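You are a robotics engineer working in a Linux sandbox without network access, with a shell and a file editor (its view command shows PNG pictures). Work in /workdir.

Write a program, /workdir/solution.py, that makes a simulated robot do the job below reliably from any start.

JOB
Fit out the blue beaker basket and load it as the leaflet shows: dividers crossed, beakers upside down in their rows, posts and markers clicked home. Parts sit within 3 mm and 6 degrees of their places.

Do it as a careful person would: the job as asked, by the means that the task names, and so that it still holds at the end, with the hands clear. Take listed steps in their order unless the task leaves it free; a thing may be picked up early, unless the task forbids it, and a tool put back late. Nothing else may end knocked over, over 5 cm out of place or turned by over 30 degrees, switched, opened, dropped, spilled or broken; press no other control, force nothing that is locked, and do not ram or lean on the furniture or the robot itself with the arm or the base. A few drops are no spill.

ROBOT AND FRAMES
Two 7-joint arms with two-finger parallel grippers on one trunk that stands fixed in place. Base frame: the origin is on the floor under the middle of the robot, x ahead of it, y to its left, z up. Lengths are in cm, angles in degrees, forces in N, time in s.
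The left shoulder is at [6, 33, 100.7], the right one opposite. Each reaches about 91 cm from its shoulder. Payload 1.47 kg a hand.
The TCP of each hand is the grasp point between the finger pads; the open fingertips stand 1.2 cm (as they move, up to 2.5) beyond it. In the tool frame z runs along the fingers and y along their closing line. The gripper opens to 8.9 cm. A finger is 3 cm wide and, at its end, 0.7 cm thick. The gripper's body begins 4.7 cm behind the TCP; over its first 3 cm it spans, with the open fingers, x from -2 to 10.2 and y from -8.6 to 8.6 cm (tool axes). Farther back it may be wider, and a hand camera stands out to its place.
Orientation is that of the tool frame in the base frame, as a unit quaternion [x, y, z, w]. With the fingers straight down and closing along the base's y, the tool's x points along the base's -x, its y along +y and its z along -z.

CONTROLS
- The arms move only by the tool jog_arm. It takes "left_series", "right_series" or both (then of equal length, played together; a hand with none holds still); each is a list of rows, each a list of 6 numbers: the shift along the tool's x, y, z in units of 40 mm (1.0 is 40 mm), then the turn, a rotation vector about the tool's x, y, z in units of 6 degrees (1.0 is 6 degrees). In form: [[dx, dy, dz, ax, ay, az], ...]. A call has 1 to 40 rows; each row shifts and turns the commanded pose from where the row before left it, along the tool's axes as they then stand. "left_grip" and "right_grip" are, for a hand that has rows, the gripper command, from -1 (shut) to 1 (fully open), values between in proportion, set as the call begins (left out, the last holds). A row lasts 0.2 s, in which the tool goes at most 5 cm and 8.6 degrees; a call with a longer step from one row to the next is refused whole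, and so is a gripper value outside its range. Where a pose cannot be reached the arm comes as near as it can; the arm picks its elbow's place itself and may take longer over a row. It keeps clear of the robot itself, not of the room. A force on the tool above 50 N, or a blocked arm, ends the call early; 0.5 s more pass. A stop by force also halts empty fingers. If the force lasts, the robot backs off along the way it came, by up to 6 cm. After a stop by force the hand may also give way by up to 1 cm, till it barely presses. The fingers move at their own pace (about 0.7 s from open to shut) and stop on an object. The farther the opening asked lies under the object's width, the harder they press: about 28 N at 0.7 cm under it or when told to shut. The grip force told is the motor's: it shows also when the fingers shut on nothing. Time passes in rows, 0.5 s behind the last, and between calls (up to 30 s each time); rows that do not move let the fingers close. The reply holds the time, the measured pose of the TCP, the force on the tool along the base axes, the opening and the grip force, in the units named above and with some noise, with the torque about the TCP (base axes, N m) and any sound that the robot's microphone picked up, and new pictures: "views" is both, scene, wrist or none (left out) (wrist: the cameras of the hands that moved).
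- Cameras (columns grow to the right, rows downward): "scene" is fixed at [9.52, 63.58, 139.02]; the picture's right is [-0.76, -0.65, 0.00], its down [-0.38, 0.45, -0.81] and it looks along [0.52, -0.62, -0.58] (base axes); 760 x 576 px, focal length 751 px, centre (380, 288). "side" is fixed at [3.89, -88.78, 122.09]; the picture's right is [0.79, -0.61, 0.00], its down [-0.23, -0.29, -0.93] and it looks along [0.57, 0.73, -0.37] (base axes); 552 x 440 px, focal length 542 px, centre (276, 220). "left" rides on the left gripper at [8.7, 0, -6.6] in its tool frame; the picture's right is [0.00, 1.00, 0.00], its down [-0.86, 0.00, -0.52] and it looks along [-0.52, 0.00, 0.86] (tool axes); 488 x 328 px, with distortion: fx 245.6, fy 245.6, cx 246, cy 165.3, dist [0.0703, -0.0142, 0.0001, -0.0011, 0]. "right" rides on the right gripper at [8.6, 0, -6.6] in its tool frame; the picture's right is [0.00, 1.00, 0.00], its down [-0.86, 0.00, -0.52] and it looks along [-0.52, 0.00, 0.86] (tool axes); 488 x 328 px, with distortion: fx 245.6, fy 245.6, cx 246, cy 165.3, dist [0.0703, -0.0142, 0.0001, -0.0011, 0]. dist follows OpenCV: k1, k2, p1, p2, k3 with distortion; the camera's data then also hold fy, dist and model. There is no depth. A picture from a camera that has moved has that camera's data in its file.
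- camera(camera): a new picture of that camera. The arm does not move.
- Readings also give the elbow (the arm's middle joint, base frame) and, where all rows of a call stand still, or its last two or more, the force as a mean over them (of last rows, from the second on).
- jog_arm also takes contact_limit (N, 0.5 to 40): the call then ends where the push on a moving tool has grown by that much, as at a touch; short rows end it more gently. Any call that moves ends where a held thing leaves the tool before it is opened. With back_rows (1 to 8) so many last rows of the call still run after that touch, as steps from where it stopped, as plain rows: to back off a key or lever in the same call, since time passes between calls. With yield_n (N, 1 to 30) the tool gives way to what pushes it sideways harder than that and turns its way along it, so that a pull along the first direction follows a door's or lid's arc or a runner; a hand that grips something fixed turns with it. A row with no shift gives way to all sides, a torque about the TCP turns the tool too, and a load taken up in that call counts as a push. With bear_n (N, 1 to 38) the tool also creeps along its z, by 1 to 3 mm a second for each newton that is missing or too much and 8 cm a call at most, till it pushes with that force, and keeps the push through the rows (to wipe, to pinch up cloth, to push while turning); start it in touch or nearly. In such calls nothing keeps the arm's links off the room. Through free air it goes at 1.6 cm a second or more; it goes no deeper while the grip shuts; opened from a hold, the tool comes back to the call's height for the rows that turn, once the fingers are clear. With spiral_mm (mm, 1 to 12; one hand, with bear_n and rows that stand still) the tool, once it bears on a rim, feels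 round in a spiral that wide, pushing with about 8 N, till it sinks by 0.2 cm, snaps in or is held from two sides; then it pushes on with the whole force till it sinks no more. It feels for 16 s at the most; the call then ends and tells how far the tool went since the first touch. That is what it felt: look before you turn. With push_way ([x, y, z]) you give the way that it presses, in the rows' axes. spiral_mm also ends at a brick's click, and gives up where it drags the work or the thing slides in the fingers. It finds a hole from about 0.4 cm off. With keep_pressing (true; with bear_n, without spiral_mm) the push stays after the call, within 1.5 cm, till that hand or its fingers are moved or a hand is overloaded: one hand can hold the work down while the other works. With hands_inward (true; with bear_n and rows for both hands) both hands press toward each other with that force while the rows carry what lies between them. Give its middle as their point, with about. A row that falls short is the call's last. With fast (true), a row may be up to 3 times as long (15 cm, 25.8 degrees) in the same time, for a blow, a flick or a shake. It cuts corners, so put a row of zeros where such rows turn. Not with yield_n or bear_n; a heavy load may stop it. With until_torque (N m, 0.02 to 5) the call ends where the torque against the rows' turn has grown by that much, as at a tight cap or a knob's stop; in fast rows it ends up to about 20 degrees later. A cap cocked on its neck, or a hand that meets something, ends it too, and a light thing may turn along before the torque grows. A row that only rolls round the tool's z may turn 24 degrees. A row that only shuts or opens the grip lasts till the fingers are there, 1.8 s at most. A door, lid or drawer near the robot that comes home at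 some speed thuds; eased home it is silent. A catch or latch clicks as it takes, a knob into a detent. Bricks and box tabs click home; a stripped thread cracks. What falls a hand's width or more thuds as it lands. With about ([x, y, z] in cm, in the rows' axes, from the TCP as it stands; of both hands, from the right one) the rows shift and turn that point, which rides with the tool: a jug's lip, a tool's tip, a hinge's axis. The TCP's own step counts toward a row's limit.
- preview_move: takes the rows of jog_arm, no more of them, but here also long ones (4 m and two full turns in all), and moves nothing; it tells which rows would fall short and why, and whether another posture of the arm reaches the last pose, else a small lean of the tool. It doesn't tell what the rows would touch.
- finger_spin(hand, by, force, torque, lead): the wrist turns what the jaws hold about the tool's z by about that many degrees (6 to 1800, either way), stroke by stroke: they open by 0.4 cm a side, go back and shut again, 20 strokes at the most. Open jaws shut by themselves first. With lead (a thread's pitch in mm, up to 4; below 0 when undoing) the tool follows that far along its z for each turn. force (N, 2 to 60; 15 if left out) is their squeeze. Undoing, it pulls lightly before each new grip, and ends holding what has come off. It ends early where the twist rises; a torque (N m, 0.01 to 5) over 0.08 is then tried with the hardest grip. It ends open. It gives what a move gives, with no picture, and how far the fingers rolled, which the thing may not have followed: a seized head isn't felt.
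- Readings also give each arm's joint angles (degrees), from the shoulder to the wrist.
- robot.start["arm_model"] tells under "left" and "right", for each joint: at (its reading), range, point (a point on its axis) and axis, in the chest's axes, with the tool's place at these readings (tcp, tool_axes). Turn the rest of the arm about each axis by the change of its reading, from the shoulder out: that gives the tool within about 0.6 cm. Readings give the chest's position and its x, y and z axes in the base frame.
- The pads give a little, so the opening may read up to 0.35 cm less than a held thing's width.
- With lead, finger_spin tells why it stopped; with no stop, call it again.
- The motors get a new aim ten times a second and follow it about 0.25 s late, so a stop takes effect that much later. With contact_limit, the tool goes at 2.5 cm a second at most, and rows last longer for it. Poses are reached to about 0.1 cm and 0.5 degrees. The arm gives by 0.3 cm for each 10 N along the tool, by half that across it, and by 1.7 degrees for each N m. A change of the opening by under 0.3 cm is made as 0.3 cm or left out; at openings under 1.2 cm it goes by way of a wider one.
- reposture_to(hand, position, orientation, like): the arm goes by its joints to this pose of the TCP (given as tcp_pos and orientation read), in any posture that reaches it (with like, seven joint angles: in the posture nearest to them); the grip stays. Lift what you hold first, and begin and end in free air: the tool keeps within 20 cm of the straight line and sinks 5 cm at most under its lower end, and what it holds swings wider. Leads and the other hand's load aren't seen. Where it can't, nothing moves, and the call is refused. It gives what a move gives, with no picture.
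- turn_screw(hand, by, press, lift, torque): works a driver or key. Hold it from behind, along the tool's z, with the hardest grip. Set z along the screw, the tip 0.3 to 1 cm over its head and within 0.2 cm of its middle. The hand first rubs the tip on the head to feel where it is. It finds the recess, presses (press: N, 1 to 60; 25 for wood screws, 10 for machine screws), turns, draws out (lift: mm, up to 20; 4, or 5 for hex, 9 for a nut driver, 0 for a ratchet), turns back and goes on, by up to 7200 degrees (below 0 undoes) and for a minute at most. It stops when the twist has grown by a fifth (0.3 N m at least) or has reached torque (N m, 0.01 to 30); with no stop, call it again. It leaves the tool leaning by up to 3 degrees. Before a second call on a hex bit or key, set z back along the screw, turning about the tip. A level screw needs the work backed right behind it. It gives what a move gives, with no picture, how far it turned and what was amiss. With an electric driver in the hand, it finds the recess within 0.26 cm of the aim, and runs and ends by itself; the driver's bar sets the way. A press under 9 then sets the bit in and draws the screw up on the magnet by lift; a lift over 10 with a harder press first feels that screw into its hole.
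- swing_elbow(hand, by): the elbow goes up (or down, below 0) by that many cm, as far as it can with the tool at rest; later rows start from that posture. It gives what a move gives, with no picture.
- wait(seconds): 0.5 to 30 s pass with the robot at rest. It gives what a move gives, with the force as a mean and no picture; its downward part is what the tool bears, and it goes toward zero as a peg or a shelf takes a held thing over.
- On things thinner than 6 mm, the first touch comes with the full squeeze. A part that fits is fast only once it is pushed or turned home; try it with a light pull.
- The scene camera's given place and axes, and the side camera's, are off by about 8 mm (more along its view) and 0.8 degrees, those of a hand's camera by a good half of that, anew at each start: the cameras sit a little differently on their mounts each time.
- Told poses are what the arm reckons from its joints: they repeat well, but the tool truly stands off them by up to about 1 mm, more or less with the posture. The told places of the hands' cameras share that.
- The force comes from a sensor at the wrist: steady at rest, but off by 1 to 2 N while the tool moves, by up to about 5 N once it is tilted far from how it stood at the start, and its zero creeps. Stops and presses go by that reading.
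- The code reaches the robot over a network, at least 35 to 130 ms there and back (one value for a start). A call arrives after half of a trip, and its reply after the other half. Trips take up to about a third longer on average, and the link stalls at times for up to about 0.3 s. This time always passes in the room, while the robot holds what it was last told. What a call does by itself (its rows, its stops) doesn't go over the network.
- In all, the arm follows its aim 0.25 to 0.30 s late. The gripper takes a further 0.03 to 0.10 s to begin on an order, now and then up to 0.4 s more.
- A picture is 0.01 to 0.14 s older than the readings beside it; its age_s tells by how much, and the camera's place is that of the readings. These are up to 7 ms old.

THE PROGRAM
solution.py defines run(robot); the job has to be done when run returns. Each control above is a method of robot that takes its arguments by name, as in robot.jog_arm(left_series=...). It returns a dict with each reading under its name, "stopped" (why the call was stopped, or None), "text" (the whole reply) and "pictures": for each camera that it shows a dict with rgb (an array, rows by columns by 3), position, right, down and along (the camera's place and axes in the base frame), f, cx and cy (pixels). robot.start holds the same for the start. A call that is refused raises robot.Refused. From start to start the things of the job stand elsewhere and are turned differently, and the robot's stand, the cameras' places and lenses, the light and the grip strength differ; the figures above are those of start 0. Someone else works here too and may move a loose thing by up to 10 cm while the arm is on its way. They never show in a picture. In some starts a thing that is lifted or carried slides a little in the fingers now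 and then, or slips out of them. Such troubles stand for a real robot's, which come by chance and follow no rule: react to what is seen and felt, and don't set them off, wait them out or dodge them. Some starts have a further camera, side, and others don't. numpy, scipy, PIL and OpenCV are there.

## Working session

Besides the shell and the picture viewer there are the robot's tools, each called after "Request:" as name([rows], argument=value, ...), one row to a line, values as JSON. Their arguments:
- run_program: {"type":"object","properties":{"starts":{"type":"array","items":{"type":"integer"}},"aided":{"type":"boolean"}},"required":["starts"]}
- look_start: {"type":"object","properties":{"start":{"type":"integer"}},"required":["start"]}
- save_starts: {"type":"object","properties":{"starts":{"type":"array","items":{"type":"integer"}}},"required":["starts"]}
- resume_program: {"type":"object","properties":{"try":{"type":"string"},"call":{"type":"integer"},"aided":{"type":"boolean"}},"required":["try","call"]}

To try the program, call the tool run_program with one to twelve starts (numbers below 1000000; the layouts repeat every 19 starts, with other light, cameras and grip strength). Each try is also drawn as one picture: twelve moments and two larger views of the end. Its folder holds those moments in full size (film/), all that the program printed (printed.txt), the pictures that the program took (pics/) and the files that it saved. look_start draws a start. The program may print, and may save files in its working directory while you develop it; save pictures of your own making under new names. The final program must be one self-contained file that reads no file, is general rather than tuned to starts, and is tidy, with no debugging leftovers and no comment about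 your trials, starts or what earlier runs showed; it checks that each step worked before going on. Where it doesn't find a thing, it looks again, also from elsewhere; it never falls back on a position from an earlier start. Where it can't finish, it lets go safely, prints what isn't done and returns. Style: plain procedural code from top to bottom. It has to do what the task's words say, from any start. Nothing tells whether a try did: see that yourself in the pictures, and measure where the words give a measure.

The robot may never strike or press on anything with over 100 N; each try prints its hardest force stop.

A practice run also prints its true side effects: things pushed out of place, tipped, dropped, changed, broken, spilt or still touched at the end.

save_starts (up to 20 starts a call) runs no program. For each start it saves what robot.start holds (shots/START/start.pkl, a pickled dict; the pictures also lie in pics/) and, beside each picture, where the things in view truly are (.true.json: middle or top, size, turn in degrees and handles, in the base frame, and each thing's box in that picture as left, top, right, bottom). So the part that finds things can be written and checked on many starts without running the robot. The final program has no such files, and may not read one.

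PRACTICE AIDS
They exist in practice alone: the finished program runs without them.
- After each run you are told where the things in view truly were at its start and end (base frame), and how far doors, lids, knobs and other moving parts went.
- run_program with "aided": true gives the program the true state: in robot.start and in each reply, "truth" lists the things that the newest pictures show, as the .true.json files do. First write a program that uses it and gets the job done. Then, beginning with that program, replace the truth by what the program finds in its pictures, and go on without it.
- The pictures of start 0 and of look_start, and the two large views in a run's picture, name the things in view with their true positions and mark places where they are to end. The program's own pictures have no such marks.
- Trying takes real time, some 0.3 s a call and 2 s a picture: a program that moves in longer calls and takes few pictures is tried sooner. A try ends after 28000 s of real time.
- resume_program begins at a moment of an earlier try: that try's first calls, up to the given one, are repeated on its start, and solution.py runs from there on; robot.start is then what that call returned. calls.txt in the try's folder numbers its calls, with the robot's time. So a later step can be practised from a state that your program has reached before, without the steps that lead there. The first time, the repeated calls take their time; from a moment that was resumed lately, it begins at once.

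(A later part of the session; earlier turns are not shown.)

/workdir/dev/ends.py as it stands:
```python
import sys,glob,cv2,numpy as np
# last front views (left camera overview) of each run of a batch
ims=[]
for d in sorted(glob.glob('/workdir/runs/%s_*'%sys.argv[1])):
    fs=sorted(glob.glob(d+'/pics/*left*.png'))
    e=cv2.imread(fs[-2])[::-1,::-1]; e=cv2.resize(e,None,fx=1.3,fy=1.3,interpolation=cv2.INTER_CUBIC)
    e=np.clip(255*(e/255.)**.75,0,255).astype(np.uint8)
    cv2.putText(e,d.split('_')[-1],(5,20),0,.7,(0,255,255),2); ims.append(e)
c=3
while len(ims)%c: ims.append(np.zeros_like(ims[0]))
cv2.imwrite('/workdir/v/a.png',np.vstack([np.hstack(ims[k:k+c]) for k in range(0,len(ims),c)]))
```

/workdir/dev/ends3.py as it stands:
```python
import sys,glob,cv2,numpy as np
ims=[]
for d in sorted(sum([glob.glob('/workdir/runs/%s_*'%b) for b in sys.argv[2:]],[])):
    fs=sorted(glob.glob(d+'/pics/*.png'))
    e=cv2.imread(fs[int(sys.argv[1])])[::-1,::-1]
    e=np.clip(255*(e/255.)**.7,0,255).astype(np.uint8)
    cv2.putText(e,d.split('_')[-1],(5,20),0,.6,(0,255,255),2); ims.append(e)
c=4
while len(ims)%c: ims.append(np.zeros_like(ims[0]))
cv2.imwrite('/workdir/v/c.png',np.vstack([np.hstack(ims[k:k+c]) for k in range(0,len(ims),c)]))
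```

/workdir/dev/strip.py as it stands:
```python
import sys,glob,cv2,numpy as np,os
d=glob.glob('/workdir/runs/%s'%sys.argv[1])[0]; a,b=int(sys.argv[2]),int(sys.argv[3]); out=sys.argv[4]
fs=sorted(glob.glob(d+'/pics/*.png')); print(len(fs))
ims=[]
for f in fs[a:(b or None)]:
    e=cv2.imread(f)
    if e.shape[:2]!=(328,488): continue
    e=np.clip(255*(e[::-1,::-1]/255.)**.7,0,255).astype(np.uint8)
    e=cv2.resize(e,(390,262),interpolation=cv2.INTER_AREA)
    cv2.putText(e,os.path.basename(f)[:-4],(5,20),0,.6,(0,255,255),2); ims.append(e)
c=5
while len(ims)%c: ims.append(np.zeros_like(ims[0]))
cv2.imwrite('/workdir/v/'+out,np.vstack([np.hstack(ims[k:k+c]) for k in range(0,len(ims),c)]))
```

View /workdir/v/a.png

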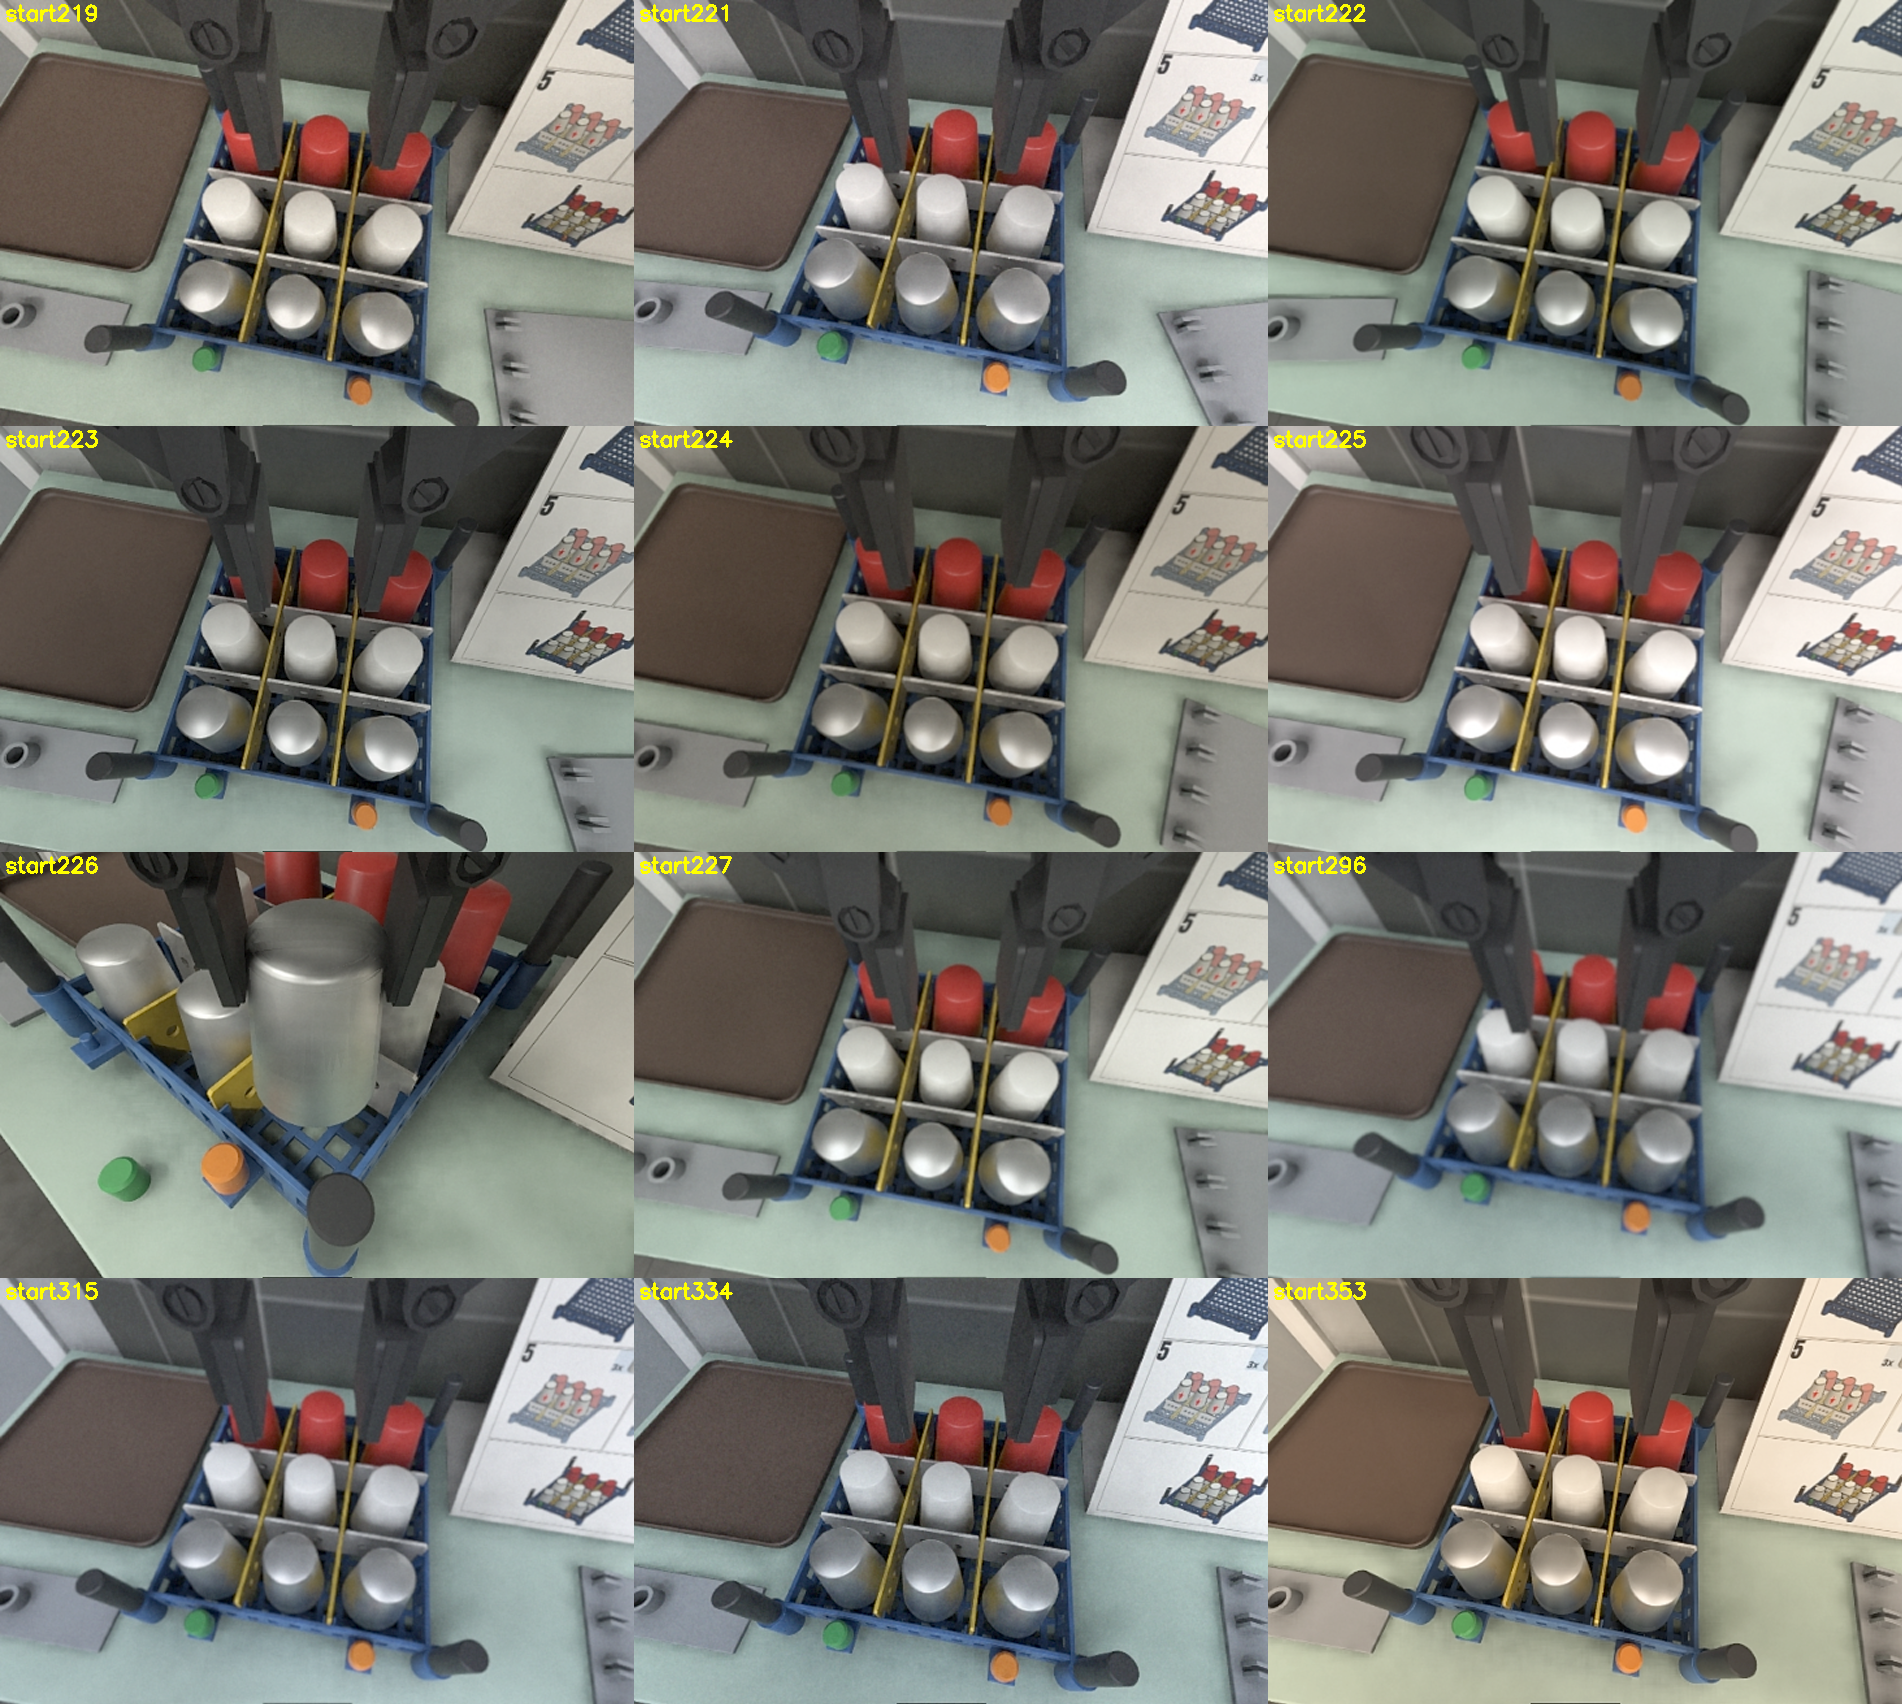

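```bash
cd /workdir && n=$(ls runs/050_start226/pics/*.png | wc -l); python dev/strip.py 050_start226 $((n-25)) $n s226.png; tail -42 runs/050_start226/calls.txt | cut -c1-150 | awk 'NR%1==0' | tail -30; ls runs/050_start226/film
```

```text
157
990 1738.5 s jog_arm
991 1740.1 s jog_arm
992 1740.2 s preview_move
993 1742.4 s jog_arm
994 1742.5 s camera
995 1743.6 s jog_arm
996 1746.5 s jog_arm
997 1748.0 s jog_arm
998 1749.3 s jog_arm
999 1750.7 s jog_arm
1000 1751.7 s jog_arm
1001 1752.7 s jog_arm
1002 1754.1 s jog_arm
1003 1754.3 s preview_move
1004 1755.3 s jog_arm
1005 1760.7 s jog_arm
1006 1760.8 s camera
1007 1760.9 s preview_move
1008 1764.8 s jog_arm
1009 1764.8 s camera
1010 1764.9 s preview_move
1011 1770.3 s jog_arm
1012 1770.4 s preview_move
1013 1775.9 s jog_arm
1014 1776.0 s camera
1015 1776.1 s preview_move
1016 1779.9 s jog_arm
1017 1779.9 s camera
1018 1781.3 s preview_move
1019 1786.7 s jog_arm
00_0s.png
01_38s.png
02_104s.png
03_214s.png
04_304s.png
05_423s.png
06_583s.png
07_811s.png
08_1055s.png
09_1310s.png
10_1536s.png
11_1787s.png
```

View /workdir/v/s226.png

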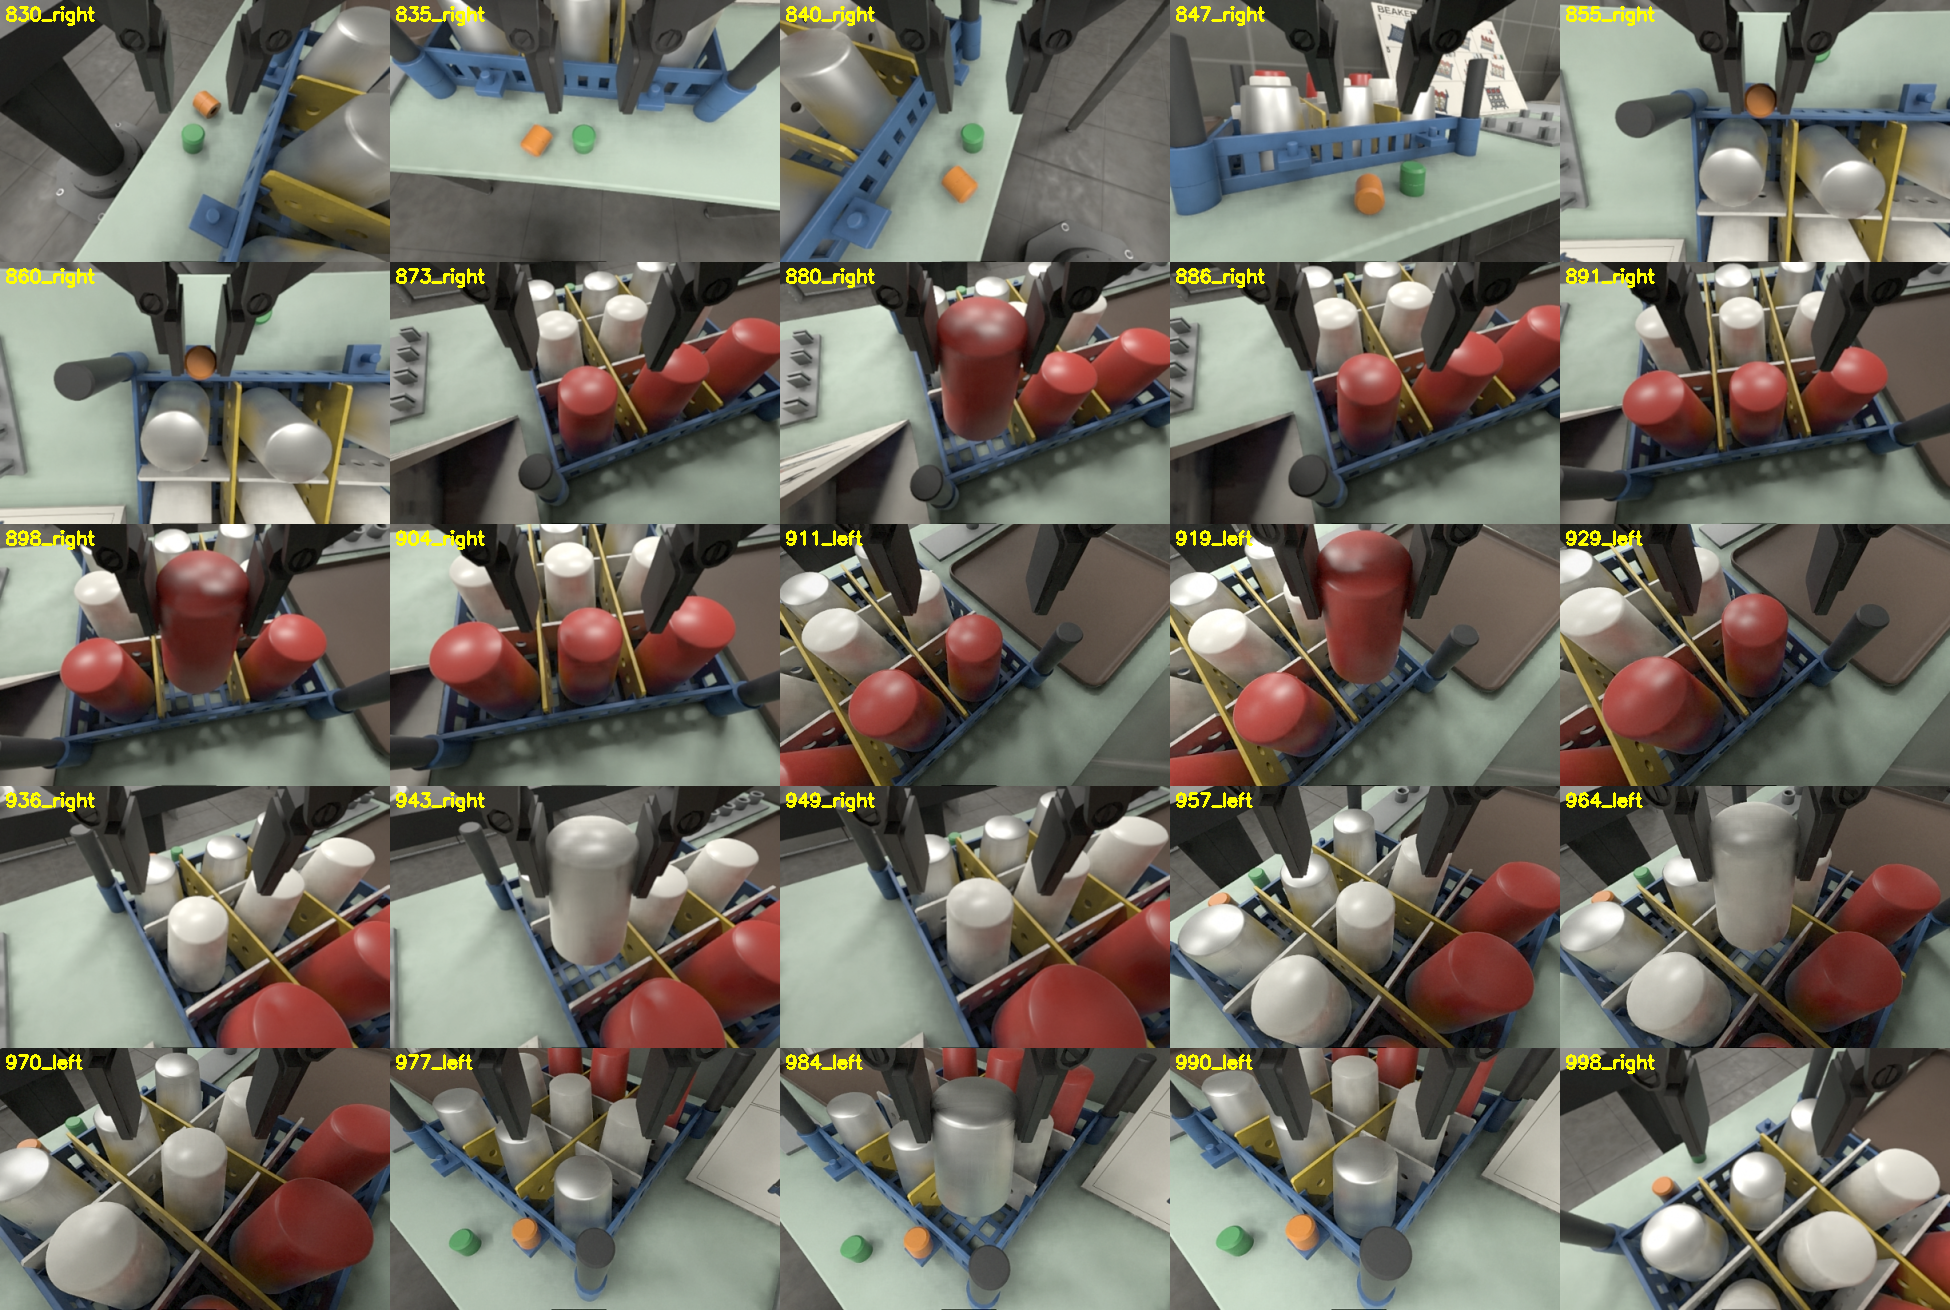

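View /workdir/runs/050_start226/film.png

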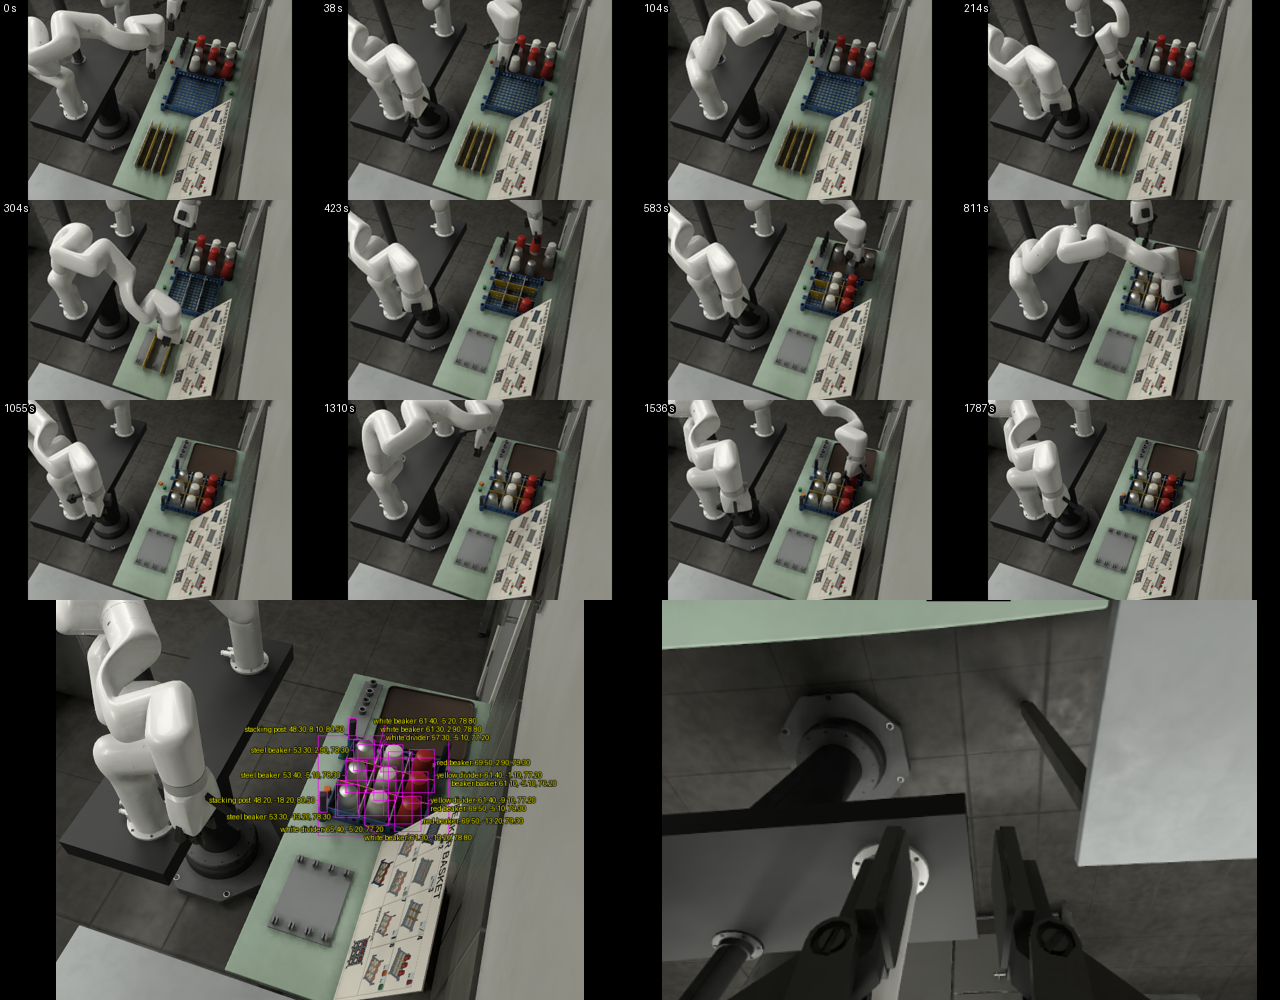

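```bash
cd /workdir && sed -i "s/fs=sorted(glob.glob(d+'\/pics\/\*left\*.png'))/fs=sorted(glob.glob(d+'\/pics\/*left*.png'),key=lambda f:int(f.split('\/')[-1].split('_')[0]))/" dev/ends.py && sed -i "s/fs=sorted(glob.glob(d+'\/pics\/\*.png'))/fs=sorted(glob.glob(d+'\/pics\/*.png'),key=lambda f:int(f.split('\/')[-1].split('_')[0]))/" dev/ends3.py dev/strip.py && python dev/strip.py 050_start226 152 157 s226.png; python dev/ends3.py -1 050; tail -3 dev/ends3.py; cmp solution.py old/solution_final6.py && echo same
```

```text
157
c=4
while len(ims)%c: ims.append(np.zeros_like(ims[0]))
cv2.imwrite('/workdir/v/c.png',np.vstack([np.hstack(ims[k:k+c]) for k in range(0,len(ims),c)]))
same
```

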